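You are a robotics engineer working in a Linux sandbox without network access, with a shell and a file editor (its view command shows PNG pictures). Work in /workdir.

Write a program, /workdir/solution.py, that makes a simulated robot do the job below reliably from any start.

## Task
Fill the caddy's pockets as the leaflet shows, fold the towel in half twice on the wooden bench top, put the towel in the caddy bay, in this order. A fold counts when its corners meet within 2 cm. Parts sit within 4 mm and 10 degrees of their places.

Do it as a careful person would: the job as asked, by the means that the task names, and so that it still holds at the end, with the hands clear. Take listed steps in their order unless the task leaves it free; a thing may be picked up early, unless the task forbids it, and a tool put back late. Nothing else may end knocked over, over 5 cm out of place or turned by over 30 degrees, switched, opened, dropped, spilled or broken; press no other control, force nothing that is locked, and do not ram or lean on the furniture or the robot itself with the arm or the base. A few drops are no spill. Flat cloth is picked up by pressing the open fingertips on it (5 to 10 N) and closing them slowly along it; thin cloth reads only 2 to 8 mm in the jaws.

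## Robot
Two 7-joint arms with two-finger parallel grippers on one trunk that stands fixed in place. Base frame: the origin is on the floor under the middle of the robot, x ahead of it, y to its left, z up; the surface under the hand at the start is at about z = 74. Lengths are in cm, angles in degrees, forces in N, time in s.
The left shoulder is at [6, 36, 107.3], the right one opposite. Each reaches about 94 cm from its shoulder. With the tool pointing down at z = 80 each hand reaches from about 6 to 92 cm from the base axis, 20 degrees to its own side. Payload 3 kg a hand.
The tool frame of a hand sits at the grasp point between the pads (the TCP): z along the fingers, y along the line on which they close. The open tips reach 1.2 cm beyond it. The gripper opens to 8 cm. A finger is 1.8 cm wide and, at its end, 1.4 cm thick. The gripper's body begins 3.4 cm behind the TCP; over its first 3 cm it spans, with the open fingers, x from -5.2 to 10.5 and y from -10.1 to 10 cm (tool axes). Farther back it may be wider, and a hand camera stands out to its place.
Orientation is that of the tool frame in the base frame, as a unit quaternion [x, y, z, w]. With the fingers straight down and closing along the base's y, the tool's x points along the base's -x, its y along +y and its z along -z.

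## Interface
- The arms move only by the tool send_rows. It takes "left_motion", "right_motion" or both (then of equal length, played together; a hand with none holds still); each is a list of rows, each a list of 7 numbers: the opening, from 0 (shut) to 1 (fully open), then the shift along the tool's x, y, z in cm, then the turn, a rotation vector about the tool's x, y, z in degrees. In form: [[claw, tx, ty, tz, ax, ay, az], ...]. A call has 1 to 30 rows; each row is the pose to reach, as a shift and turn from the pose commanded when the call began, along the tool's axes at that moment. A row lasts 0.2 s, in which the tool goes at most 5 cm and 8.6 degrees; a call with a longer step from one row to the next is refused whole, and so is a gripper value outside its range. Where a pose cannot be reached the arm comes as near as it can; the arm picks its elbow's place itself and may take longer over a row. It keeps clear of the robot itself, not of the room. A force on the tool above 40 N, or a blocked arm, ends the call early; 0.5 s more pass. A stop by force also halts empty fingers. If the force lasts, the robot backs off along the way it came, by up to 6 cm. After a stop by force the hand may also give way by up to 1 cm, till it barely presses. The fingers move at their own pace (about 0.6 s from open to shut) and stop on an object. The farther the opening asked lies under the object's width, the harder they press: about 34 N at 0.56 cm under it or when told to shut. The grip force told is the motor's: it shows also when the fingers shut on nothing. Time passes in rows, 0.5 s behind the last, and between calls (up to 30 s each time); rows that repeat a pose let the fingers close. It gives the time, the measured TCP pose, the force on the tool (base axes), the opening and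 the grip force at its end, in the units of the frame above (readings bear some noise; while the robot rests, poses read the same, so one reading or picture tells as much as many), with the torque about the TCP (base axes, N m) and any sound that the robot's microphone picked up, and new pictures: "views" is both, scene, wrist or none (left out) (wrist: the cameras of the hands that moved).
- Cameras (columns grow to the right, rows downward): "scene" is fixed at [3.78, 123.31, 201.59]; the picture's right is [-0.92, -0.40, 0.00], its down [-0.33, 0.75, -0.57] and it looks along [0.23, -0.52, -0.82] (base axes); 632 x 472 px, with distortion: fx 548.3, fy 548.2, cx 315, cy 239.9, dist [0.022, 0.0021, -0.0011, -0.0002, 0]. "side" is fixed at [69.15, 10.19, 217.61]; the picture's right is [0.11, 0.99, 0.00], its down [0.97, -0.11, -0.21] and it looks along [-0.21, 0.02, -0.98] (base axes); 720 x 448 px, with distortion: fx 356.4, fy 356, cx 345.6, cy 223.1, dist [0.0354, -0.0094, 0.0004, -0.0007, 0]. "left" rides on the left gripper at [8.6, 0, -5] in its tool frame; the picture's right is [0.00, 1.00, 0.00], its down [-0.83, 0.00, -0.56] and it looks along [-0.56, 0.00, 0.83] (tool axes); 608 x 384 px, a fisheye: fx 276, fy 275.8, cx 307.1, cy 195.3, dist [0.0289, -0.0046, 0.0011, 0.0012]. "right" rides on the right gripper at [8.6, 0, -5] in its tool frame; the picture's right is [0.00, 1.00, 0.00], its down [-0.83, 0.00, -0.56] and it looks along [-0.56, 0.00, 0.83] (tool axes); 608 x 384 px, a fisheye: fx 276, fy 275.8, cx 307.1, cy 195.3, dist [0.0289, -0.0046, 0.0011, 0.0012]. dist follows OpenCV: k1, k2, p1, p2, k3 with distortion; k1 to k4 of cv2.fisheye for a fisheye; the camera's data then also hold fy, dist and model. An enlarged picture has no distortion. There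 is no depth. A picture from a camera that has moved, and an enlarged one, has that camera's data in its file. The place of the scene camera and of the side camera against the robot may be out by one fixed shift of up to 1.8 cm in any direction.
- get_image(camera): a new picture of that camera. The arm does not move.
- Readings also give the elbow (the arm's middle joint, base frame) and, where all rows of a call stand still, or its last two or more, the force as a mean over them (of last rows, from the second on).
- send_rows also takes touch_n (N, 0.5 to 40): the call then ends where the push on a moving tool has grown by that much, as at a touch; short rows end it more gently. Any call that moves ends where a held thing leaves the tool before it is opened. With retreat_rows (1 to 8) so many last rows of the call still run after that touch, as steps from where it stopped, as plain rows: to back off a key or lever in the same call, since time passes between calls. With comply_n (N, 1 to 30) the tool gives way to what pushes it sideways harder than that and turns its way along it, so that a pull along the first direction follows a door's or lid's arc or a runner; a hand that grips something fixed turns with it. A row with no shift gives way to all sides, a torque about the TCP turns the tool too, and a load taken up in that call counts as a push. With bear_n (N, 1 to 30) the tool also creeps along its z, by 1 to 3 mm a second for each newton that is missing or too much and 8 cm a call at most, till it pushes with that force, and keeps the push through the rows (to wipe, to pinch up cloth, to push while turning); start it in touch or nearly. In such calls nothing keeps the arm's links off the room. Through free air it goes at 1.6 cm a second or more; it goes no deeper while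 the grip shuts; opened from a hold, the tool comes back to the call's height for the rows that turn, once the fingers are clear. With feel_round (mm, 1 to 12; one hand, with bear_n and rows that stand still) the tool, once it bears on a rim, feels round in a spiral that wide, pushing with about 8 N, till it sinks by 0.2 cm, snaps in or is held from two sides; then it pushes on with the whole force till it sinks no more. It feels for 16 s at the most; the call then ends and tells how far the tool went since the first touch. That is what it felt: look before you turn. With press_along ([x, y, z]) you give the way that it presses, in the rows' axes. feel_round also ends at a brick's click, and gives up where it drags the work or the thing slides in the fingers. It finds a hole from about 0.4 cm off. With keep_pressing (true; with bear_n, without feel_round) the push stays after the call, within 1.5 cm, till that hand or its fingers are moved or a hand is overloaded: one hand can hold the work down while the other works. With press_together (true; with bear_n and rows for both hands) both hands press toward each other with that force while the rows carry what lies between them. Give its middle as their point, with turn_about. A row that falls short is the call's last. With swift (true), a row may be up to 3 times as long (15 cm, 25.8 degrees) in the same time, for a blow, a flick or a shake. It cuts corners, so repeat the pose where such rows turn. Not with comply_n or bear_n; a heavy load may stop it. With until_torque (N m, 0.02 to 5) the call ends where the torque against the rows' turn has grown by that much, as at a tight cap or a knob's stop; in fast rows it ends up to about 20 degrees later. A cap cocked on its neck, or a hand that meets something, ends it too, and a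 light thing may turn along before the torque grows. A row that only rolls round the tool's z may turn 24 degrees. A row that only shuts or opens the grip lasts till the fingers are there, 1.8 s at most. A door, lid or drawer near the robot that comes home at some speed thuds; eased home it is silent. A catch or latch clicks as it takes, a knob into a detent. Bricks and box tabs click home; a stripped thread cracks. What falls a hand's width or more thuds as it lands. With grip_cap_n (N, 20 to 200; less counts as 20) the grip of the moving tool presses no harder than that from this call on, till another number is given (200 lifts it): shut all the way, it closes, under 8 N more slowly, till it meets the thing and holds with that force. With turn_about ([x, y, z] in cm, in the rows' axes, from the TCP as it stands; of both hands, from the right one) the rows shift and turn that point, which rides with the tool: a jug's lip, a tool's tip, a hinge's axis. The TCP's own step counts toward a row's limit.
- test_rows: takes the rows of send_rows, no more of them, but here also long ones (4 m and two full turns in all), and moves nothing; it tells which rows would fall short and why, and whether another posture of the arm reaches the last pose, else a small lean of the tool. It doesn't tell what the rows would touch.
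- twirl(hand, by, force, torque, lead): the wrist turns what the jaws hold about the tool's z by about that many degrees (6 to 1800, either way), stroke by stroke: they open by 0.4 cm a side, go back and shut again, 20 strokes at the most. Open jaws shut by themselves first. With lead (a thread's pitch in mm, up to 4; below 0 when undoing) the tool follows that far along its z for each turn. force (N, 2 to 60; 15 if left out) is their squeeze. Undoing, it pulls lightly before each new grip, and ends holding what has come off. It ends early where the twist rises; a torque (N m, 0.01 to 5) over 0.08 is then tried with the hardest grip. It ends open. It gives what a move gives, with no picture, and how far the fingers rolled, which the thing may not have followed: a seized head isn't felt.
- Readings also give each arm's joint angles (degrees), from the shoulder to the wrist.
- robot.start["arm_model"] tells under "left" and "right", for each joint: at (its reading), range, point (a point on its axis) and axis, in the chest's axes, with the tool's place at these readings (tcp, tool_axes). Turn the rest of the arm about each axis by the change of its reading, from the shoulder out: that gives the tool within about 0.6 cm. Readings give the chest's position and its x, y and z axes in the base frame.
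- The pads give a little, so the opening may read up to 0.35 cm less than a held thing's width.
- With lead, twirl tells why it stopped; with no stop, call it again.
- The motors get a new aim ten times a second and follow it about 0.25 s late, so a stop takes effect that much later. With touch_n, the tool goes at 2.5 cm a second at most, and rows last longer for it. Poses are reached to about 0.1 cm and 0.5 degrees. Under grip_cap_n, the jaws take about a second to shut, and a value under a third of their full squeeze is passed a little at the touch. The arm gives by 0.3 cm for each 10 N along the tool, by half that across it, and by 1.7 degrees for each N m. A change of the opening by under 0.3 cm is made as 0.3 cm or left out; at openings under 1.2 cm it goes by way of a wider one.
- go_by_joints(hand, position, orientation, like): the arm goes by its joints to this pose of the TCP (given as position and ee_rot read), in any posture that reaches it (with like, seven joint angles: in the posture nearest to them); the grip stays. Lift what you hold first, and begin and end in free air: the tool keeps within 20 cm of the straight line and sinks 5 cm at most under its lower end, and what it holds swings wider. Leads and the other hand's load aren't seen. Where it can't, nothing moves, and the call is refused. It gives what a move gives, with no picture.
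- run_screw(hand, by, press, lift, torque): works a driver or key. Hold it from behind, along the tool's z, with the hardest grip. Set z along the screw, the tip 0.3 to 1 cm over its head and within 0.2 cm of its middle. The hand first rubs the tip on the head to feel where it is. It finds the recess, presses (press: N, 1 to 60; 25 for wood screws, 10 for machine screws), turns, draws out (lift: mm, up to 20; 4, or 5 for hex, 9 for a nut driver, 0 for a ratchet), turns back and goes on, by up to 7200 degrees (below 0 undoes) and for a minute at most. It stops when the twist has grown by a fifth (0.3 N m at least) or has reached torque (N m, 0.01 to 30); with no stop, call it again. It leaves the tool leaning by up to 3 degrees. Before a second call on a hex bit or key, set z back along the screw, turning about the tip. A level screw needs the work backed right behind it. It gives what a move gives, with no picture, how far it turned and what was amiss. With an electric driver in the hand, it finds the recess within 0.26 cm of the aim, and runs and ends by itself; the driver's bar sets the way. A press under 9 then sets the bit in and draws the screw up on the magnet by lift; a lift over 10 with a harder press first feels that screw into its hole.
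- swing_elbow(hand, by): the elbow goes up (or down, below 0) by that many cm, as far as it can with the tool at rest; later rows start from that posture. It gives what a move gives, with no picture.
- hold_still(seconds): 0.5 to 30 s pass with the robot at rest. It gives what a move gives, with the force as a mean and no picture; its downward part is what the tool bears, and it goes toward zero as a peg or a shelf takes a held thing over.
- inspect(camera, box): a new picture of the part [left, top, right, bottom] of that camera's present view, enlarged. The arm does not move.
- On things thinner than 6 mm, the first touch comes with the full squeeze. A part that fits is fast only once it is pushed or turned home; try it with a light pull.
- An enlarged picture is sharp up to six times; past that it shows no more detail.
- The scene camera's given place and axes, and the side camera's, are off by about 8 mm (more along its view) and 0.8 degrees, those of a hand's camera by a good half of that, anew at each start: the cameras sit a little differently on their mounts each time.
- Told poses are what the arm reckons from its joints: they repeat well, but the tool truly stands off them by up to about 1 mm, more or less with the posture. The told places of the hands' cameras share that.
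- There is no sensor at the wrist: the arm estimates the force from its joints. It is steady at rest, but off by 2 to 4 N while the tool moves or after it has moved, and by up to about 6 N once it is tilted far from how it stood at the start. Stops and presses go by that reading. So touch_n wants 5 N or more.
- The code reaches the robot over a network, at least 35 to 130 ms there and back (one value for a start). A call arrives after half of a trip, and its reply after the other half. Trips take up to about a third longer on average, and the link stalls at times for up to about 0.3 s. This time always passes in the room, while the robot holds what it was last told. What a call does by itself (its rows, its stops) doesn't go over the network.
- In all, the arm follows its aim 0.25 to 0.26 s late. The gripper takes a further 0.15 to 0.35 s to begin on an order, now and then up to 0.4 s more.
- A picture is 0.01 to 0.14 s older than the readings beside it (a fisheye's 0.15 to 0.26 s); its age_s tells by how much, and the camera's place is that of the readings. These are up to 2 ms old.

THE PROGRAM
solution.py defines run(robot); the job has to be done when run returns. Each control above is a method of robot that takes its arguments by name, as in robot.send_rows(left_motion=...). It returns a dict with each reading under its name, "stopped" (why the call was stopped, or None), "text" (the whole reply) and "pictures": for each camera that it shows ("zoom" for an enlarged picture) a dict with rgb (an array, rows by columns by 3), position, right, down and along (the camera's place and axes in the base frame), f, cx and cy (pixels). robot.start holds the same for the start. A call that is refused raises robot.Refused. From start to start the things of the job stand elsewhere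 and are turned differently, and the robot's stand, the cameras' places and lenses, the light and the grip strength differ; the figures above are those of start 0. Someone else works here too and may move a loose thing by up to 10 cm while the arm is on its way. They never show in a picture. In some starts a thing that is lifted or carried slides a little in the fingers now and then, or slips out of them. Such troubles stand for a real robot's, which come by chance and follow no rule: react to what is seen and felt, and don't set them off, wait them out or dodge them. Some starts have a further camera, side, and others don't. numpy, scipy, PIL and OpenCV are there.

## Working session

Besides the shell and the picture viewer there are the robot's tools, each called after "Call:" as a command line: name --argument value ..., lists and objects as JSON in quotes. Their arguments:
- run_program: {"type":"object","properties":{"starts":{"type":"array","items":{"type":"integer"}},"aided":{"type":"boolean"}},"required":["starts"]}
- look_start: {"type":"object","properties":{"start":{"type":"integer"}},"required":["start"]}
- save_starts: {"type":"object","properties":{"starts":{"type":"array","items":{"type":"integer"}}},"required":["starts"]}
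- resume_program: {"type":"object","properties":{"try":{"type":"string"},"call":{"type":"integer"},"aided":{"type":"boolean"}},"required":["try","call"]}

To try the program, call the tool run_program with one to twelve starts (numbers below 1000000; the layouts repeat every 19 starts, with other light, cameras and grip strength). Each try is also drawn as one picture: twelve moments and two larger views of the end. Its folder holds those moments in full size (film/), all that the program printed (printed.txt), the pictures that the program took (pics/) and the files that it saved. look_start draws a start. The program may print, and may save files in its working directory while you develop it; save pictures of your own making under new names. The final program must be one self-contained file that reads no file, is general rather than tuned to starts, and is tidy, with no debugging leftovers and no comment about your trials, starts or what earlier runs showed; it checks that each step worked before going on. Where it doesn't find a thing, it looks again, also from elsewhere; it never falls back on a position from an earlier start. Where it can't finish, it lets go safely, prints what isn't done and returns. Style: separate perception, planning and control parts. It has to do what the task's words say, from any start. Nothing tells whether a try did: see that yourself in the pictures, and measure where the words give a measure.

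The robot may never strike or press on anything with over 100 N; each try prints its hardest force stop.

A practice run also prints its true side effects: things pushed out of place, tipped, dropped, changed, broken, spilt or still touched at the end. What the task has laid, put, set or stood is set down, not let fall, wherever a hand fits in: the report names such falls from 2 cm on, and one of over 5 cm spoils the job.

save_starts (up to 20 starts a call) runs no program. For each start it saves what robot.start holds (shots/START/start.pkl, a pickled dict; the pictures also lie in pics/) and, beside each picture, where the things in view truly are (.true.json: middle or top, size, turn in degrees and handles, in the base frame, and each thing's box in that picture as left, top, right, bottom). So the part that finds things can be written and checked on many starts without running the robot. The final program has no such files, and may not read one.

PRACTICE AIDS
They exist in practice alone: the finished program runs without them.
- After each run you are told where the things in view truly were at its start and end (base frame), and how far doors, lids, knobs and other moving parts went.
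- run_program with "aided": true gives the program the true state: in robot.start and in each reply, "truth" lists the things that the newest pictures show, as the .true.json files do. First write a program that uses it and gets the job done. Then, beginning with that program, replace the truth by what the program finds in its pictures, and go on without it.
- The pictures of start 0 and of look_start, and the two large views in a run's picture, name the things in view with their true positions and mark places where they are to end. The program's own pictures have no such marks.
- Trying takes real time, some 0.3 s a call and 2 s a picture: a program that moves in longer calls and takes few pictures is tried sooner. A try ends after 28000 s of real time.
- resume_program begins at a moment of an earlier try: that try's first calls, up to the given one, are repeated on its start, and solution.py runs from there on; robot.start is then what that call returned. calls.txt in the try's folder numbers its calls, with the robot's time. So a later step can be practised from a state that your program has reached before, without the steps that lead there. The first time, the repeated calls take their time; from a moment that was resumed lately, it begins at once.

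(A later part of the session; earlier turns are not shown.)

```bash
cd /workdir && cat src/e_towel.py && cat src/z_run.py && cat r_x.py && cat r_t1.py && cat mk.sh mkfull.sh
```

```text
# ======================================================================================
# Planning: poses and pinches for the towel
# ======================================================================================

TOWEL_LONG, TOWEL_SHORT = 39.2, 27.3
STRIP, PACKET = (39.3, 13.7), (19.8, 13.7)      # the towel's size when folded once and twice
BAY_MIDDLE, BAY_SIZE = (0.0, 4.0), (29.8, 19.6)     # in the caddy's frame
HOLD_YAW = {'left': -90.0, 'right': 90.0}       # jaws closing along x, cameras on the outer sides
WRIST_BACK, WRIST_ASIDE = 20.7, 8.8             # the wrist's middle, from the TCP
DIAGONAL = 40.5                                 # hands farther apart than this hold opposite corners
TIP_HEIGHT = 30.0                               # where the hanging towel's lowest tip is taken
RIDGE = 4.8                                     # the opening from which a ridge is gathered
SCOOP_TILT, SCOOP_PITCH = 45.0, 16.0            # how the tool leans to take the towel from the bench's edge
OVERHANG = 2.4                                  # how far the towel juts out for that


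def at_height(point, height):
    return vec(*point[:2], TABLE + height)


def in_reach(hand, pose):
    x, y, z = pose.inv()(SHOULDERS[hand]) + WRIST_BACK * Z
    return 21.0 < np.hypot(np.hypot(x, y) - WRIST_ASIDE, z) < 71.0


def least_lean(hand, R, points, axis, most):
    """A tool's orientation, leaned about an axis by as little as brings some points within reach; or None."""
    turns = (turn(axis, angle) @ R for angle in sorted(range(-most, most + 1), key=abs))
    return next((R for R in turns if all(in_reach(hand, Pose(point, R)) for point in points)), None)


def cloth_pose(hand, point, yaw=None, pitch=0.0, roll=0.0):
    """A downward tool at a point. It leans, and then stays back, as far as the arm's reach demands."""
    upright = turn(Y, roll) @ tool_turn(HOLD_YAW[hand] if yaw is None else yaw, pitch)
    for near in point - np.arange(0, 20, 0.5)[:, None] * X:
        R = least_lean(hand, upright, [near], np.cross(Z, near - SHOULDERS[hand]), 30)
        if R is not None:
            return Pose(near, R)
    return Pose(point, upright)


def abreast(point, span, roll=0.0):
    """Poses of the hands side by side, the right one at a point. Close together, they lean away from each other."""
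    pitch = -np.clip(2 * (34 - span), 0, 25)
    return {hand: cloth_pose(hand, point + span * (hand == 'left') * Y, pitch=pitch, roll=roll) for hand in HANDS}


def sideways(hand, point, pitch, swing=0.0):
    """A tool that points toward the other arm's side, swung so far toward the robot. At a pitch of -90 it is level."""
    return Pose(point, tool_turn(HOLD_YAW[hand] * (1 + swing / 90), pitch))


def scoop_pose(lower_tip, opening, tilt=SCOOP_TILT, pitch=SCOOP_PITCH):
    """The left tool tilted toward the robot, by its lower finger's tip. The arm needs the pitch to tilt it there."""
    R = turn(Y, -tilt) @ tool_turn(90, pitch)
    return Pose(lower_tip + opening / 2 * turn(Y, -tilt) @ X - (TIP + 0.2) * R[:, 2], R)


def yaw_along(way, near):
    """The yaw, nearest to a given one, at which the jaws close along a direction."""
    return near + wrap(heading(way) - 90 - near, 180)


@dataclass(eq=False)
class Pinch:
    """One finger pins the cloth, the other sweeps its edge in from outside and presses it against the first."""
    hand: str
    edge: np.ndarray        # where the sweep meets the edge, at the height of what the cloth lies on
    way: np.ndarray         # from the pinning finger toward the sweeping one
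    yaw: float
    depth: float = 4.8
    margin: float = 1.0
    step: float = 0.2       # the pinning finger stands this much higher than the other
    travel: float = 1.0     # the sweeping finger's share of the closing

    @property
    def opening(self):
        return self.depth + self.margin

    def point(self, closed=0.0, lift=0.0):
        """Where the TCP is when the jaws have closed by this share."""
        return self.edge + self.way * ((0.5 + closed * (0.5 - self.travel)) * self.opening - self.depth) + (TIP + 0.1 + lift) * Z

    def turn(self):
        """The tool's orientation, or None where the arm doesn't get there with both fingers down."""
        R = tool_turn(self.yaw)
        R = least_lean(self.hand, R, [self.point(0), self.point(1), self.point(0, 5)], R[:, 1], 22)
        return None if R is None else turn(np.cross(Z, self.way), np.degrees(self.step / (self.opening + 1))) @ R

    def pose(self, closed=0.0, lift=0.0):
        return Pose(self.point(closed, lift), self.turn)

    def fits(self, relief):
        return (self.turn is not None and self.edge[0] > BENCH_EDGE + 1.5
                and relief.clearance(self.pose(lift=0.3)(hand_points(self.opening))) > 0.2)


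def ridge_pinch(hand, point, way, yaw):
    """Both fingers stand on the cloth and close evenly, raising a ridge through a point."""
    return Pinch(hand, point, way, yaw_along(way, yaw), depth=RIDGE / 2, margin=RIDGE / 2, step=0.0, travel=0.5)


def corner_pinch(hand, corner, relief, step=0.2):
    """The best pinch of a corner that keeps clear of all else, or None."""
    inside, pinches = corner.tip - 1.7 * corner.outward, []
    for yaw in middle_yaw(hand, corner.tip) + np.arange(-135, 136, 10):
        way = turn(Z, yaw) @ Y
        way = way * np.sign(way @ corner.outward)
        pinch = Pinch(hand, inside + way * (way @ (corner.tip - inside)), way, yaw, step=step)
        askew = angle_between(way, corner.outward)
        if askew < 50 and pinch.fits(relief):
            pinches.append((askew / 45 + angle_between(pinch.turn[:, 2], -Z) / 10 + abs(yaw - HOLD_YAW[hand]) / 120, pinch))
    return min(pinches, key=lambda rated: rated[0])[1] if pinches else None


@dataclass(eq=False)
class Edge:
    """A long edge of the towel, by its two corners."""
    outline: Outline
    left: Corner
    right: Corner

    @property
    def along(self):
        return unit(self.left.tip - self.right.tip)

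    @property
    def is_flat(self):
        """Does the towel lie flat from this edge to beyond its midline, as its corners and sides tell?"""
        left, right = self.left, self.right
        return (abs(TOWEL_LONG - 0.1 - np.linalg.norm(left.tip - right.tip)) < 1.3 and max(left.doubt, right.doubt) < 0.8
                and min(left.straight[0], right.straight[1]) > 17 and angle_between(self.along, Y) < 30
                and angle_between(left.sides[1], -self.along) < 30 and self.outline.bulge(left, right) < 2.8)

    def midline_pinches(self, relief):
        """Pinches of both ends of the towel's long midline, or None."""
        inward, pinches = np.cross(self.along, Z), []
        for hand, corner, way in (('left', self.left, -self.along), ('right', self.right, self.along)):
            end = self.outline.closest_point(corner.tip + (TOWEL_SHORT / 2 - 0.05) * inward)
            choice = (ridge_pinch(hand, end + inset * way, -inward, HOLD_YAW[hand]) for inset in (1.6, 2.4, 3.2))
            pinches.append(next((pinch for pinch in choice if pinch.fits(relief)), None))
        return pinches if all(pinches) else None


def flat_edge(outline):
    """The near edge of the towel, if it lies flat; else None."""
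    edges = (Edge(outline, *pair) for pair in itertools.permutations(outline.all_corners, 2))
    return next((edge for edge in edges if edge.is_flat and outline.area > 0.55 * TOWEL_LONG * TOWEL_SHORT), None)


def leads_to(outline, corner, point):
    """Does a long edge, with nothing lying on it, lead from a corner to a point?"""
    span = (point - corner.tip) * (1, 1, 0)
    way = outline.long_side(corner) if corner.doubt < 2.3 and 32 < np.linalg.norm(span) < 41.5 else None
    return way is not None and angle_between(way, span) < 17


def long_edges(outline):
    """The long edges by whose corners the towel would hang open, the most promising first."""
    edges = [Edge(outline, left, right) for left, right in itertools.permutations(outline.all_corners, 2)
             if left.tip[1] > right.tip[1] + 24 and (leads_to(outline, left, right.tip) or leads_to(outline, right, left.tip))]
    return sorted(edges, key=lambda edge: edge.left.doubt + edge.right.doubt + (edge.left.tip[0] + edge.right.tip[0]) / 50)


def is_folded(outline):
    """Does the towel lie in a neat rectangle, half its size or less?"""
    return outline.area < 0.55 * TOWEL_LONG * TOWEL_SHORT and Sheet(outline, X).notches.max() < 2.6


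def lies_in_bay(sheet, caddy):
    corners = caddy.inv()(np.array([sheet.spot(*signs) for signs in itertools.product((-1, 1), repeat=2)]))
    return bool((abs(corners[:, :2] - BAY_MIDDLE) < np.add(BAY_SIZE, 0.6) / 2).all())


# ======================================================================================
# The job as a whole
# ======================================================================================

def clear_off(arms):
    """Lower what a hand still holds till it rests, let go, and lift both hands clear."""
    for hand in HANDS:
        if arms.openings[hand] == 0 and arms.width(hand) > 0.06:
            pose = arms.pose(hand)
            arms.go(hand, Pose(at_height(pose.p, 3), pose.R), speed=1, touch_n=6)
        arms.set_jaws(hand, min(arms.width(hand) + 2, OPEN))
        pose = arms.pose(hand)
        arms.go(hand, pose.shifted(Z * max(TABLE + 20 - pose.p[2], 0)), speed=3)


def run(robot):
    arms = Arms(robot)
    undone = ['the pockets are not filled', 'the towel does not lie neatly folded in the bay']
    try:
        kitting = Kitting(arms)
        undone[:1] = [f'the {name} is not in its pocket' for name in kitting.run()]
        LOG('PARTS', undone[:-1], arms.reply['time_s'])  # DEV
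        cloth = Cloth(arms, kitting.scene)
        cloth.prepare()
        HOOK('prepared', cloth)  # DEV
        if TowelWork(cloth).run():
            undone.pop()
    except Stuck as reason:
        LOG('STUCK', reason)  # DEV
        print(f'Stopped: {reason}.')
        clear_off(arms)
    except Exception: LOG(__import__('traceback').format_exc())  # DEV
    LOG('RESULT', undone, arms.reply['time_s'])  # DEV
    print(f"Not done: {'; '.join(undone)}." if undone else 'Done.')
N = int(os.getcwd().split('start')[-1]) if 'start' in os.getcwd() else 0
COUNT = {}
class Forced(Exception): pass
def closeups(cloth, tag, target, views):
    for i, (yaw, slant, dist) in enumerate(views):
        v = cloth.view_from(target, yaw, slant, dist)
        pickle.dump((v.raw, v.told.p, v.told.R, v.tool.p, v.tool.R, v.opening, target, TOWEL(cloth.arms)[ORDER] if TOWEL(cloth.arms) is not None else None, cloth.scene.caddy.p, cloth.scene.caddy.R), open(f'c_{tag}_{i}.pkl', 'wb'))
def iron(cloth, tip, outward):
    arms = cloth.arms
    for yaw in (0, -45, 45, -90):
        at = lambda inside, height: cloth_pose('left', at_height(tip - inside * outward, TIP + height), yaw)
        if cloth.relief.clearance(at(0.5, 0.6)(hand_points(0))) > 0.2: break
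    else: return LOG('no room to iron')
    arms.go('left', cloth.raised('left', 12), at(4.5, 9), at(4.5, 2), opening=0.0)
    if arms.go('left', at(4, 0.7), at(0.6, 0.7), speed=0.8): arms.follow({'left': [Step(rows=14)]}, bear_n=5)
    arms.go('left', cloth.raised('left', 9), speed=2)
def HOOK(kind, w, thing=None):
    n = COUNT[kind] = COUNT.get(kind, 0) + 1
    if kind == 'prepared':
        f = w; arms, scene = f.arms, f.scene; f.cap = arms.reply['time_s'] + 560; arms.wall = f.wall; Folding.aside = 0.33 * (N % 2)
        pickle.dump((scene.caddy.p, scene.caddy.R, scene.leaflet and scene.leaflet.p, scene.bare, scene.clutter, f.wall, {h: (m.error, m.gain) for h, m in arms.mounts.items()}), open('state.pkl', 'wb'))
        return
    cloth = w.cloth; arms = cloth.arms
    if kind == 'flat':
        C = TOWEL(arms)
        if C is None: return
        C = C[ORDER]; todo = [i for i in (1, 2) if 0.8 < C[i, 2] - 74]
        for i in todo:
            out = unit(X + (Y if i == 1 else -Y)); iron(cloth, C[i] + 0.4 * out, out)
        if todo:
            LOG('IRONED'); pinches = w.spreading.run(); NAME(arms); return pinches
    elif thing is not None and abs(thing.size - PACKET).max() < 1.5:
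        if kind == 'bench': closeups(cloth, f'bench{n}', thing.spot(-1, -1), [(-150, 55, 26), (90, 55, 26), (130, 58, 27)])
        else: closeups(cloth, f'bay{n}', thing.spot(1, 1), [(-10, 50, 27), (-80, 55, 27)])
        cloth.arms.go('left', cloth.raised('left', 22))
        if n == 1 and N % 4 == (0 if kind == 'bench' else 1) and arms.reply['time_s'] < cloth.cap - 170:
            LOG('FORCED'); thing.size = thing.size + 3

def quick_scene(arms):
    k = Kitting(arms); arms.go('left', PARKING['left'])
    first, caddy = k.sight_caddy(); middle = caddy((0, -20, 2))
    views = [first] + [k.view_from(middle + offset, *angles) for offset, *angles in (((0, 0, 0), -60, 40, 32), ((0, -2, 0), 90, 48, 32), ((11, -1, 0), 130, 15, 27))]
    scene = Scene(calibrate(views, caddy)); scene.leaflet = find_leaflet(views, scene.caddy)
    f = Cloth(arms, scene); f.prepare(); arms.wall = f.wall
    pickle.dump((scene.caddy.p, scene.caddy.R, scene.leaflet and scene.leaflet.p, scene.bare, scene.clutter, f.wall, {h: (m.error, m.gain) for h, m in arms.mounts.items()}), open('state.pkl', 'wb'))
    return f
def restore(arms, run):
    p, R, leaf, bare, clutter, wall, mounts = pickle.load(open(f'/workdir/runs/{run}/state.pkl', 'rb'))
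    scene = Scene(Pose(p, R), leaflet=None if leaf is None else Pose(leaf), bare=bare, clutter=clutter)
    for h, (e, g) in mounts.items(): arms.mounts[h].error, arms.mounts[h].gain = e, g
    f = Cloth(arms, scene); f.note_caddy(scene.caddy); arms.wall = f.wall; f.edges = [30.42]
    return f
def variant():
    n = int(open('/workdir/variant.txt').read()); open('/workdir/variant.txt', 'w').write(str(n + 1)); return n
cat r_t1.py r_x.py > r_run.py; python build.py r_run.py; echo 0 > variant.txt
cat src/z_run.py r_x.py > r_run.py; python build.py r_run.py
```

```bash
cd /workdir && sed -n 44,275p src/h_towel.py
```

```text
    def note_caddy(self, pose):
        self.scene.move_caddy(pose)
        self.relief = Relief(self.scene, clutter_height=4.2)
        self.wall = pose(np.array([(-15.3, 14.2, 0), (15.3, 14.2, 0)]))[:, 1].max()

    def check_caddy(self):
        """Look whether the caddy is still where it was."""
        view = self.view_from(self.scene.caddy((0, 2, 0)), 0, 20, 38)
        caddy, share = refit_caddy([view], self.scene.caddy, self.scene.parts)
        if share < 0.3:
            caddy, share = refit_caddy([view], spot_caddy(view) or caddy, self.scene.parts, WIDE_SEARCH)
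        LOG('caddy', caddy.p - self.scene.caddy.p, round(share, 2))  # DEV
        if share >= 0.3:
            self.note_caddy(caddy)

    def see(self, hand, height=0.0):
        view = self.arms.look(hand)
        outline = find_towel([view], self.scene.caddy, height)
        SHOW(self.arms, view, outline)  # DEV
        return outline

    def survey(self, y=22, yaws=(0, -90), height=0.0):
        """The towel's outline as the left camera shows it from some sides."""
        if self.arms.reply['time_s'] > getattr(self, 'cap', 1e9): raise Stuck('time cap')  # DEV
        views = [self.view_from(self.spot(16.5, y, 0), yaw, 18, 42) for yaw in yaws]
        self.edges += find_bench_edge(views, self.wall + 5, self.wall + 45)
        outline = find_towel(views, self.scene.caddy, height)
        SHOW(self.arms, views[0], outline)  # DEV
        return outline

    def find(self):
        """The towel's outline, wherever it lies on the bench or in the bay."""
        for y in (22, -10, 50, -35):
            outline = self.survey(y)
            if outline.area > 60:
                return outline
        raise Stuck('the towel was not found')

    # ---- handling

    def spot(self, x, y, height):
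        return vec(self.edge + x, self.wall + y, TABLE + height)

    def holds(self, *hands):
        return all(self.arms.openings[hand] == 0 and 0.06 < self.arms.width(hand) < 2.0 for hand in hands)

    def moved(self, hand, shift):
        """A hand's pose after a shift, as upright as may be."""
        pose = self.arms.pose(hand)
        return cloth_pose(hand, pose.p + shift, yaw_and_lean(hand, pose)[0])

    def raised(self, hand, height):
        pose = self.arms.pose(hand)
        return self.moved(hand, Z * (TABLE + height - pose.p[2])) if pose.p[2] < TABLE + height else pose

    def lead(self, *stations, **options):
        """Lead the hands through stations, each a pose per hand. Tells whether they got there and still hold the cloth."""
        hands = stations[0]
        return (self.arms.follow({hand: [Step(station[hand]) for station in stations] for hand in hands}, **options)
                and self.holds(*hands))

    def carry(self, hand, *poses, **options):
        return self.lead(*[{hand: pose} for pose in poses], **options)

    def stretch(self, point, span, step, most):
        """Move the left hand away from the right one, at a point, till the cloth pulls. Returns their distance, or 0."""
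        slack = self.arms.force('right')
        tr = []  # DEV
        while span < most and (self.arms.force('right') - slack)[1] < 2.5:
            span += step
            if not (self.carry('left', abreast(point, span)['left']) and self.holds('right')):
                return 0.0
            tr.append((round(float(span), 1), round(float((self.arms.force('right') - slack)[1]), 1)))  # DEV
        LOG('stretched', tr[-3:], len(tr), self.arms.width('left'), self.arms.width('right'))  # DEV
        return span - 0.8 * step

    def hover(self, pinch):
        """Bring open jaws over their place, by way of a safe height."""
        above = cloth_pose(pinch.hand, pinch.point(lift=14), pinch.yaw)
        return self.arms.follow({pinch.hand: [Step(self.raised(pinch.hand, 14)), Step(above, pinch.opening)]})

    def sweep(self, *pinches, press=7):
        """Press the finger tips down and close them along the cloth. Tells whether each hand has got it."""
        arms = self.arms
        self.sweeper.update({p.hand: np.sign(p.turn[:, 1] @ p.way) for p in pinches})
        if not (arms.follow({p.hand: [Step(p.pose(lift=5), p.opening), Step(p.pose(lift=1.4))] for p in pinches}, speed=3)
                and arms.follow({p.hand: [Step(p.pose())] for p in pinches}, speed=0.6)):
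            return False
        if not arms.follow({p.hand: [Step(rows=3), Step(p.pose(closed=1), 0.0, rows=10), Step()] for p in pinches}, bear_n=press):
            arms.follow({p.hand: [Step(opening=0.0), Step(rows=2)] for p in pinches})
        LOG('sweep', *[f'{p.hand} {p.edge[:2]} yaw {p.yaw:.0f} lean {angle_between(p.turn[:, 2], -Z):.0f} w{arms.width(p.hand)}' for p in pinches])  # DEV
        return self.holds(*[p.hand for p in pinches])

    def release(self, *hands, toward=None):
        """Open the jaws with one finger standing still, and lift the hands off.

        The cloth falls flat toward the other finger: the one that swept it in, or that on a given side.
        """
        paths = {}
        for hand in hands:
            way = unit(self.arms.pose(hand).R[:, 1] * (1, 1, 0))
            way = way * (self.sweeper.get(hand, 1) if toward is None else np.sign(way @ toward))
            way = way * (self.arms.openings[hand] == 0)
            paths[hand] = [Step(self.moved(hand, 2.5 * way), 5.0, rows=4), Step(rows=2), Step(self.moved(hand, 3 * way + 9 * Z))]
        if not self.arms.follow(paths, speed=2.2):
            self.arms.follow({hand: [Step(opening=5.0), Step(self.raised(hand, 10))] for hand in hands}, speed=2.2)

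    def withdraw(self, hand):
        """Take an empty hand out of the way; where it is hemmed in, by its joints."""
        aside = cloth_pose(hand, self.spot(10, 52 if hand == 'left' else -46, 28))
        if self.arms.go(hand, self.raised(hand, 16), aside) and not self.arms.is_wound_up(hand):
            return
        LOG('by joints', hand, self.arms.reply[f'{hand}_joint angles'])  # DEV
        inward = unit((SHOULDERS[hand] - self.arms.pose(hand).p) * (1, 1, 0))
        self.arms.go(hand, self.arms.pose(hand).shifted(4 * inward + 6 * Z), self.moved(hand, 4 * inward + 16 * Z))
        if not (self.arms.go_by_joints(hand, aside) or self.arms.go(hand, aside)):
            raise Stuck(f'the {hand} arm is blocked')

    def put_down(self):
        """End with empty hands, the right one out of the way. What they still hold is trailed onto the bench."""
        arms = self.arms
        holder = next((hand for hand in HANDS if self.holds(hand)), None)
        if holder and arms.pose(holder).p[0] < self.edge + 8:
            arms.follow({hand: [Step(self.moved(hand, 8 * X + 6 * Z))] for hand in HANDS if self.holds(hand)}, speed=3)
        other = 'left' if holder == 'right' else 'right'
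        for hand in HANDS:
            if hand != holder and arms.openings[hand] == 0:
                self.release(hand)
        self.withdraw(other)
        if holder:
            LOG('put down', holder)  # DEV
            path = ((15, 10, 44), (20, 35, 4)) if holder == 'left' else ((14, 8, 40), (10, 8, 5))
            arms.go(holder, self.raised(holder, 14), *[cloth_pose(holder, self.spot(*point)) for point in path], speed=3)
            self.release(holder)
        if holder == 'right':
            self.withdraw('right')
        LOG('joints', *[arms.reply[f'{hand}_joint angles'][:4] for hand in HANDS])  # DEV
        if arms.is_wound_up('left'):
            self.withdraw('left')


# ======================================================================================
# The job, second step: the towel is spread out
# ======================================================================================

# Paths of the hands that lay the towel down: distance from the bench's near edge, height and roll.
OVER_THE_EDGE = ((7.5, 30, 0), (-1.5, 27, 12), (-1.5, 15, 12), (11.5, 7, 0), (27.5, 2, 0))
BACK_AGAIN = ((27, 32, 0), (27, 25, 0), (19, 13, 0), (7, 2.5, 0))


class Spreading:
    """Hangs the towel from two corners and draws it onto the bench, until these share a long edge."""

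    def __init__(self, cloth):
        self.cloth, self.arms, self.missed = cloth, cloth.arms, []

    def misses(self, corner):
        return sum(np.linalg.norm(corner.tip - spot) < 3 for spot in self.missed)

    def doubt(self, corner):
        """How unpromising a corner is to pinch, with the misses so far."""
        return corner.doubt + 0.8 * self.misses(corner)

    def take(self, hand, corners):
        """Pinch and lift the first of some corners that the hand can get at. Tells whether it holds."""
        cloth = self.cloth
        for corner in corners:
            step = 0.6 if self.misses(corner) % 2 else 0.2
            pinch = corner_pinch(hand, corner, cloth.relief, step)
            if pinch and cloth.hover(pinch):
                closer = cloth.see(hand).nearest(corner.tip, 2.5)
                pinch = closer and corner_pinch(hand, closer, cloth.relief, step) or pinch
                if cloth.sweep(pinch) and cloth.carry(hand, cloth.raised(hand, 7), speed=2):
                    return True
                self.missed.append(corner.tip)
                cloth.release(hand)
                return False
        return False

    def take_top_layer(self, outline):
        """Gather a ridge inside the outline with the left hand, and lift it. Tells whether it holds."""
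        cloth = self.cloth
        points = (at_height(point, cloth.scene.height_under([point]) - TABLE + 0.4) for point in outline.inner_points())
        pinches = (ridge_pinch('left', point, way, -45) for point in points for way in (X, Y))
        pinch = next((pinch for pinch in pinches if pinch.fits(cloth.relief)), None)
        if pinch and cloth.hover(pinch):
            if cloth.sweep(pinch, press=5) and cloth.carry('left', cloth.raised('left', 7), speed=2):
                return True
            cloth.release('left')
        return False

    def locate_tip(self, hand, holder, swing):
        """Let the towel hang from one hand before the other one's camera. Returns where its lowest tip is, or None."""
        arms, cloth = self.arms, self.cloth
        top = cloth.spot(14, min(-4, 20 - cloth.wall), TIP_HEIGHT + 42)
        lookout = sideways(hand, at_height(top, TIP_HEIGHT + 5), -62, 20)
        lookout = lookout.shifted(-20 * unit(lookout.R[:, 2] * (1, 1, 0)))

        def look(aside):
            arms.follow({hand: [Step(lookout @ Pose(aside * Y), OPEN), Step(rows=2)]})
            view = arms.look(hand)
            TIPSHOW(arms, view, spot_tips(view, top))  # DEV
            return view

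        if not cloth.carry(holder, cloth.raised(holder, 54), sideways(holder, top, -55, swing), speed=3.5):
            return None
        arms.go(hand, cloth_pose(hand, lookout.p + 8 * X), opening=OPEN)     # from a stretched arm, the shoulder doesn't wind up
        lowest = min([spot[2] for spot in spot_tips(look(0), top)], default=0)
        top = top - Z * max(lowest - TABLE - TIP_HEIGHT, 0)
        if not cloth.carry(holder, sideways(holder, top, -55, swing), speed=2):
            return None
        return find_tip([look(aside) for aside in (0, 9, -9)], top)

    def take_tip(self, hand, tip):
        """Clamp a hanging tip from below. Tells whether the hand holds it."""
        arms, pose = self.arms, sideways(hand, tip, -100, 20)
        if arms.go(hand, pose @ Pose((4, 0, -10))) and arms.go(hand, pose @ Pose((4, 0, 0)), pose, speed=2):
            arms.follow({hand: [Step(opening=0.0, rows=5), Step(rows=2)]})
        TIPSHOW(arms, arms.look(hand), [tip])  # DEV
        LOG('took', hand, arms.width(hand), 'length %.1f' % max(np.linalg.norm(tip - arms.pose(h).p) for h in HANDS), min((np.round(pose.inv()(c), 1).tolist() for c in TOWEL(arms)), key=np.linalg.norm) if TOWEL(arms) is not None else '')  # DEV
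        if self.cloth.holds(hand):
            return True
        arms.follow({hand: [Step(opening=OPEN, rows=2), Step(pose @ Pose((4, 0, 0))), Step(pose @ Pose((4, 0, -12)))]}, speed=3)
        return False

    def hang_by_diagonal(self):
        """Pass the towel from hand to hand by its lowest tip, until they hold opposite corners. Tells whether they do."""
        arms, cloth = self.arms, self.cloth
        holder, hand = HANDS
        for attempt in range(5):
            tip = self.locate_tip(hand, holder, -30 * (attempt % 2))
```

```bash
cd /workdir && python lh.py 101 80 87 | cut -c1-220; cat t28.py; cat t25.py | head -50; cat mont.py
```

```text
== 80 prep 
  #0 round 412.4  L(57,46)w1.08 #5T1.55 #9T0.99 #13T0.64 Rair0.22 len41.7 [2.1,-0.1,-1.5] SPAN 43.5 3.8 #15 choice 0 L(60,61)w1.04 SPAN 43.1 2.5 #17 choice 0 ! by joints right [145.9,45.8,-127.3,152.5,39.5,65.3,-100.6] 
  #18 round 559.2  L(36,63)w0.29 #23T0.93 #27T0.08 Rair0.18 len43.0 [0.1,0.0,1.2] SPAN 45.4 3.4 #29 choice 0 L(59,58)w0.29 SPAN 43.8 3.5 #31 choice 0 
  #32 round 689.2  L(43,52)w0.25 #37T0.78 Rair0.22 len41.3 [2.3,0.1,1.1] SPAN 45.6 1.7 #39 choice 0 L(59,60)w0.68 SPAN 45.8 1.8 #41 choice 0 
  #42 round 796.7  L(52,30)w0.32 #47T0.19 Rair0.36 len31.0 [-0.3,0.0,-0.5] #52T0.12 Lair0.22 len39.8 [2.0,-0.0,0.4] SPAN 45.4 -0.3 #54 choice 0 L(60,61)w0.65 SPAN 43.9 2.5 #56 choice 0 
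  #57 round 936.7  L(43,34)w0.43 #61T0.58 Rair0.22 len27.7 [2.6,0.1,-0.4] #66T0.21 Lair0.22 len40.6 [1.3,-0.0,-1.0] SPAN 46.1 0.7 ! STUCK time cap ! RESULT ['the towel does not lie neatly folded in the bay'] 1038.8 
== 87 prep 
  #0 round 284.1  L(42,29)w0.25 #5T0.46 Rair0.19 len38.4 [1.1,-0.1,-0.8] SPAN 41.8 2.5 #7 choice 0 L(60,61)w0.57 SPAN 42.3 2.5 #9 choice 0 
  #10 round 391.9  L(42,58)w0.63 #15T0.2 Rair0.19 len37.5 [1.3,0.1,-0.0] #20T0.04 Lair0.19 len41.4 [1.1,0.0,-1.5] SPAN 45.4 0.2 #22 choice 1 L(42,47)w0.21 SPAN 36.8 2.6 
  #24 round 523.6  L(44,47)w0.21 #29T0.44 Rair0.23 len42.7 [1.7,0.1,1.0] SPAN 43.0 2.5 #31 choice 0 L(60,63)w0.25 SPAN 45.5 1.5 #33 choice 0 
  #34 round 632.1  L(52,47)w0.25 #39T0.29 Rair0.19 len40.8 [1.4,0.2,-0.1] SPAN 45.2 2.9 #41 choice 1 L(42,48)w0.21 SPAN 37.5 6.7 
  #43 round 736.4  L(48,51)w0.21 #47T0.17 Rair0.19 len20.3 [1.1,-0.7,-2.5] #52T0.36 Lair0.23 len40.0 [0.7,0.0,1.1] SPAN 45.5 0.9 #54 choice 0 L(58,61)w0.27 SPAN 45.0 2.2 ! STUCK time cap ! RESULT ['the towel does not lie
exec(open('t25.py').read().split("if __name__")[0])
import sys
def surveys(run,s):
    caddy,wall,m=state(f'{run}_start{s}'); fs=sorted(glob.glob(f'runs/{run}_start{s}/pics/*_left.png'))
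    V=[view(f,m) for f in fs][9:]; i=0
    isa=lambda a: a.pose.p[2]>112 and abs(a.pose.R[0,2]-.31)<.05
    isb=lambda b: b.pose.p[2]>112 and abs(b.pose.R[1,2]+.31)<.05
    while i<len(V):
        if i+1<len(V) and isa(V[i]) and isb(V[i+1]): yield V[i:i+2],caddy,wall; i+=2
        else:
            if isb(V[i]): yield V[i:i+1],caddy,wall
            i+=1
if __name__=='__main__':
  for s in (65,71,63):
    for V,caddy,wall in surveys('094',s):
        o=find_towel(V,caddy); e=near_edge(o)
        if e and e.is_flat and len(V)==2:
            u=-e.along; n=np.cross(e.along,Z)
            for v in V:
                P=e.left.tip+np.arange(0,40,.2)[:,None,None]*u+np.arange(2,9,.5)[:,None]*n
                c=sample(v.rgb,v.project(P)); q=(c[...,1]/c[...,0]).mean(1)
                pk=[i for i in range(3,195) if q[i]==q[max(i-6,0):i+7].max() and q[i]>.45]
                P=e.left.tip+np.arange(0,28,.2)[:,None,None]*n+np.arange(8,16,.5)[:,None]*u
                c=sample(v.rgb,v.project(P)); q2=(c[...,1]/c[...,0]).mean(1)
                pk2=[i for i in range(3,125) if q2[i]==q2[max(i-6,0):i+7].max() and q2[i]>.45]
                print(s,round(e.shortfall,1),np.array(pk)*.2,q[pk],np.median(q).round(2),np.array(pk2)*.2, q[pk[0]-5:pk[0]+6])
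exec(open('dev.py').read())
import json
CAM=Pose((8.6,0,-5),np.array([[0,1,0],[-.829,0,-.559],[-.559,0,.829]]).T)
def view(f,m):
    j=json.load(open(f[:-4]+'.json')); j['rgb']=np.array(__import__('PIL.Image').Image.open(f).convert('RGB'))
    v=View(j,m,None,8.0); v.tool=v.told@CAM.inv(); return v
def state(run):
    p,R,leaf,bare,cl,wall,mounts=pickle.load(open(f'runs/{run}/state.pkl','rb')); return Pose(p,R),wall,Mount(*mounts['left'])
if __name__=='__main__':
  for s in (38,39,40,41,42,43,46,47,48,49,52,53):
    caddy,wall,m=state(f'090_start{s}'); fs=sorted(glob.glob(f'runs/090_start{s}/pics/*_left.png'))
    V=[view(f,m) for f in fs]; V=[v for v in V if v.pose.p[2]>108 and v.pose.p[1]>wall+10][:8]
    print(s,caddy.p,np.round(find_bench_edge(V,wall+5,wall+45),2))
import sys,glob
from PIL import Image, ImageDraw
def mont(files,out,n=3,w=600,rot=0,label=True):
    ims=[]
    for f in files:
        im=Image.open(f).convert('RGB') if isinstance(f,str) else Image.fromarray(f)
        if rot: im=im.rotate(rot,expand=True)
        im=im.resize((w,int(im.height*w/im.width)),Image.LANCZOS)
        if label and isinstance(f,str): ImageDraw.Draw(im).text((3,3),f.split('/')[-1][:-4],fill=(255,0,255),font_size=16)
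        ims.append(im)
    h=max(i.height for i in ims); m=(len(ims)+n-1)//n
    M=Image.new('RGB',(w*min(n,len(ims)),h*m))
    for i,im in enumerate(ims): M.paste(im,((i%n)*w,(i//n)*h))
    M.save(out,quality=90)
if __name__=='__main__':
    mont(sys.argv[5:],sys.argv[1],int(sys.argv[2]),int(sys.argv[3]),int(sys.argv[4]))
```

```bash
cd /workdir && R=runs/101_start; python mont.py v/m.png 4 400 0 ${R}80/o15.png ${R}80/o17.png ${R}80/o29.png ${R}80/o31.png ${R}80/o39.png ${R}80/o41.png ${R}80/o54.png ${R}80/o56.png ${R}87/o07.png ${R}87/o09.png ${R}87/o31.png ${R}87/o33.png ${R}87/o24.png ${R}87/o43.png ${R}94/o07.png ${R}94/o09.png; grep -n "def SHOW" -A28 src/a_head.py
```

```text
102:def SHOW(arms, view=None, o=None):  # DEV
103-    if view is None: view = arms.look('left')  # DEV
104-    C = TOWEL(arms); k = 1.0  # DEV
105-    im = np.clip(sample(view.rgb, view.project(BENCH_GRID)), 0, 255).astype(np.uint8)  # DEV
106-    px = lambda p: (int(round((p[1] + 20) / CELL_CM)), int(round((p[0] - 24) / CELL_CM)))  # DEV
107-    for p in o.points if o else []: im[min(px(p)[1], 299), min(px(p)[0], 599)] = (0, 255, 255)  # DEV
108-    for c in o.corners if o else []: cv2.putText(im, f'{c.doubt:.1f}', px(c.tip + 2 * c.outward), 0, .35, (0, 0, 0), 1)  # DEV
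109-    for i, c in enumerate(C if C is not None else []): cv2.putText(im, str(i + 1), px(c + (1, -.8, 0)), 0, .4, (0, 200, 0) if c[2] < 76 else (0, 0, 255), 1)  # DEV
110-    y0 = int((getattr(arms, 'wall', 23) + 10) / CELL_CM); im = im[:250, y0:y0 + 320].copy(); n = len(SHOWN); SHOWN.append(n)  # DEV
111-    cv2.putText(im, str(n), (3, 14), 0, .5, (255, 0, 255), 2); cv2.imwrite(f'o{n:02d}.png', im[..., ::-1])  # DEV
112-    LOG(f'#{n}', arms.reply['time_s'], None if C is None else C.tolist(), f'area {o.area:.0f} {o.corners}' if o else '')  # DEV
113-def MARK(arms, tag, *more):  # DEV
114-    if tag[0].islower(): arms.look('left')  # DEV
115-    C = TOWEL(arms)  # DEV
116-    if C is None: return LOG('@', tag, 'unseen')  # DEV
117-    d = lambda i, j: round(float(np.linalg.norm(C[i] - C[j])), 1)  # DEV
118-    LOG('@', tag, f'pairs {d(0, 1)} {d(2, 3)} max {max(d(i, j) for i in range(4) for j in range(i))}', C.tolist(), *more)  # DEV
119-def REL(arms, tag):  # DEV
120-    C = TOWEL(arms)  # DEV
121-    if C is None: return LOG('@', tag, 'unseen')  # DEV
122-    C = C[ORDER]; d = lambda i, j: round(float(np.linalg.norm(C[i] - C[j])), 1)  # DEV
123-    LOG('@', tag, f'| pairs {d(0, 1)} {d(2, 3)} max {max(d(i, j) for i in range(4) for j in range(i))}', C[0, :2].round(1).tolist(), (C - C[0] * (1, 1, 0) - (0, 0, 74)).round(1).tolist())  # DEV
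124-ORDER = [0, 1, 2, 3]  # DEV
125-def NAME(arms):  # DEV
126-    C = TOWEL(arms)  # DEV
127-    if C is not None: ORDER[:] = [int(np.argmax((C - C.mean(0))[:, :2] @ d)) for d in ((-1, 1), (1, 1), (1, -1), (-1, -1))]; LOG('@ flat', C[ORDER].tolist())  # DEV
128-def TIPSHOW(arms, view, spot):  # DEV
129-    im = np.clip(view.rgb, 0, 255).astype(np.uint8).copy(); C = TOWEL(arms); n = len(SHOWN); SHOWN.append(n)  # DEV
130-    for s in spot: cv2.circle(im, tuple(int(v) for v in view.project(s)), 5, (0, 255, 255), 2)  # DEV
```

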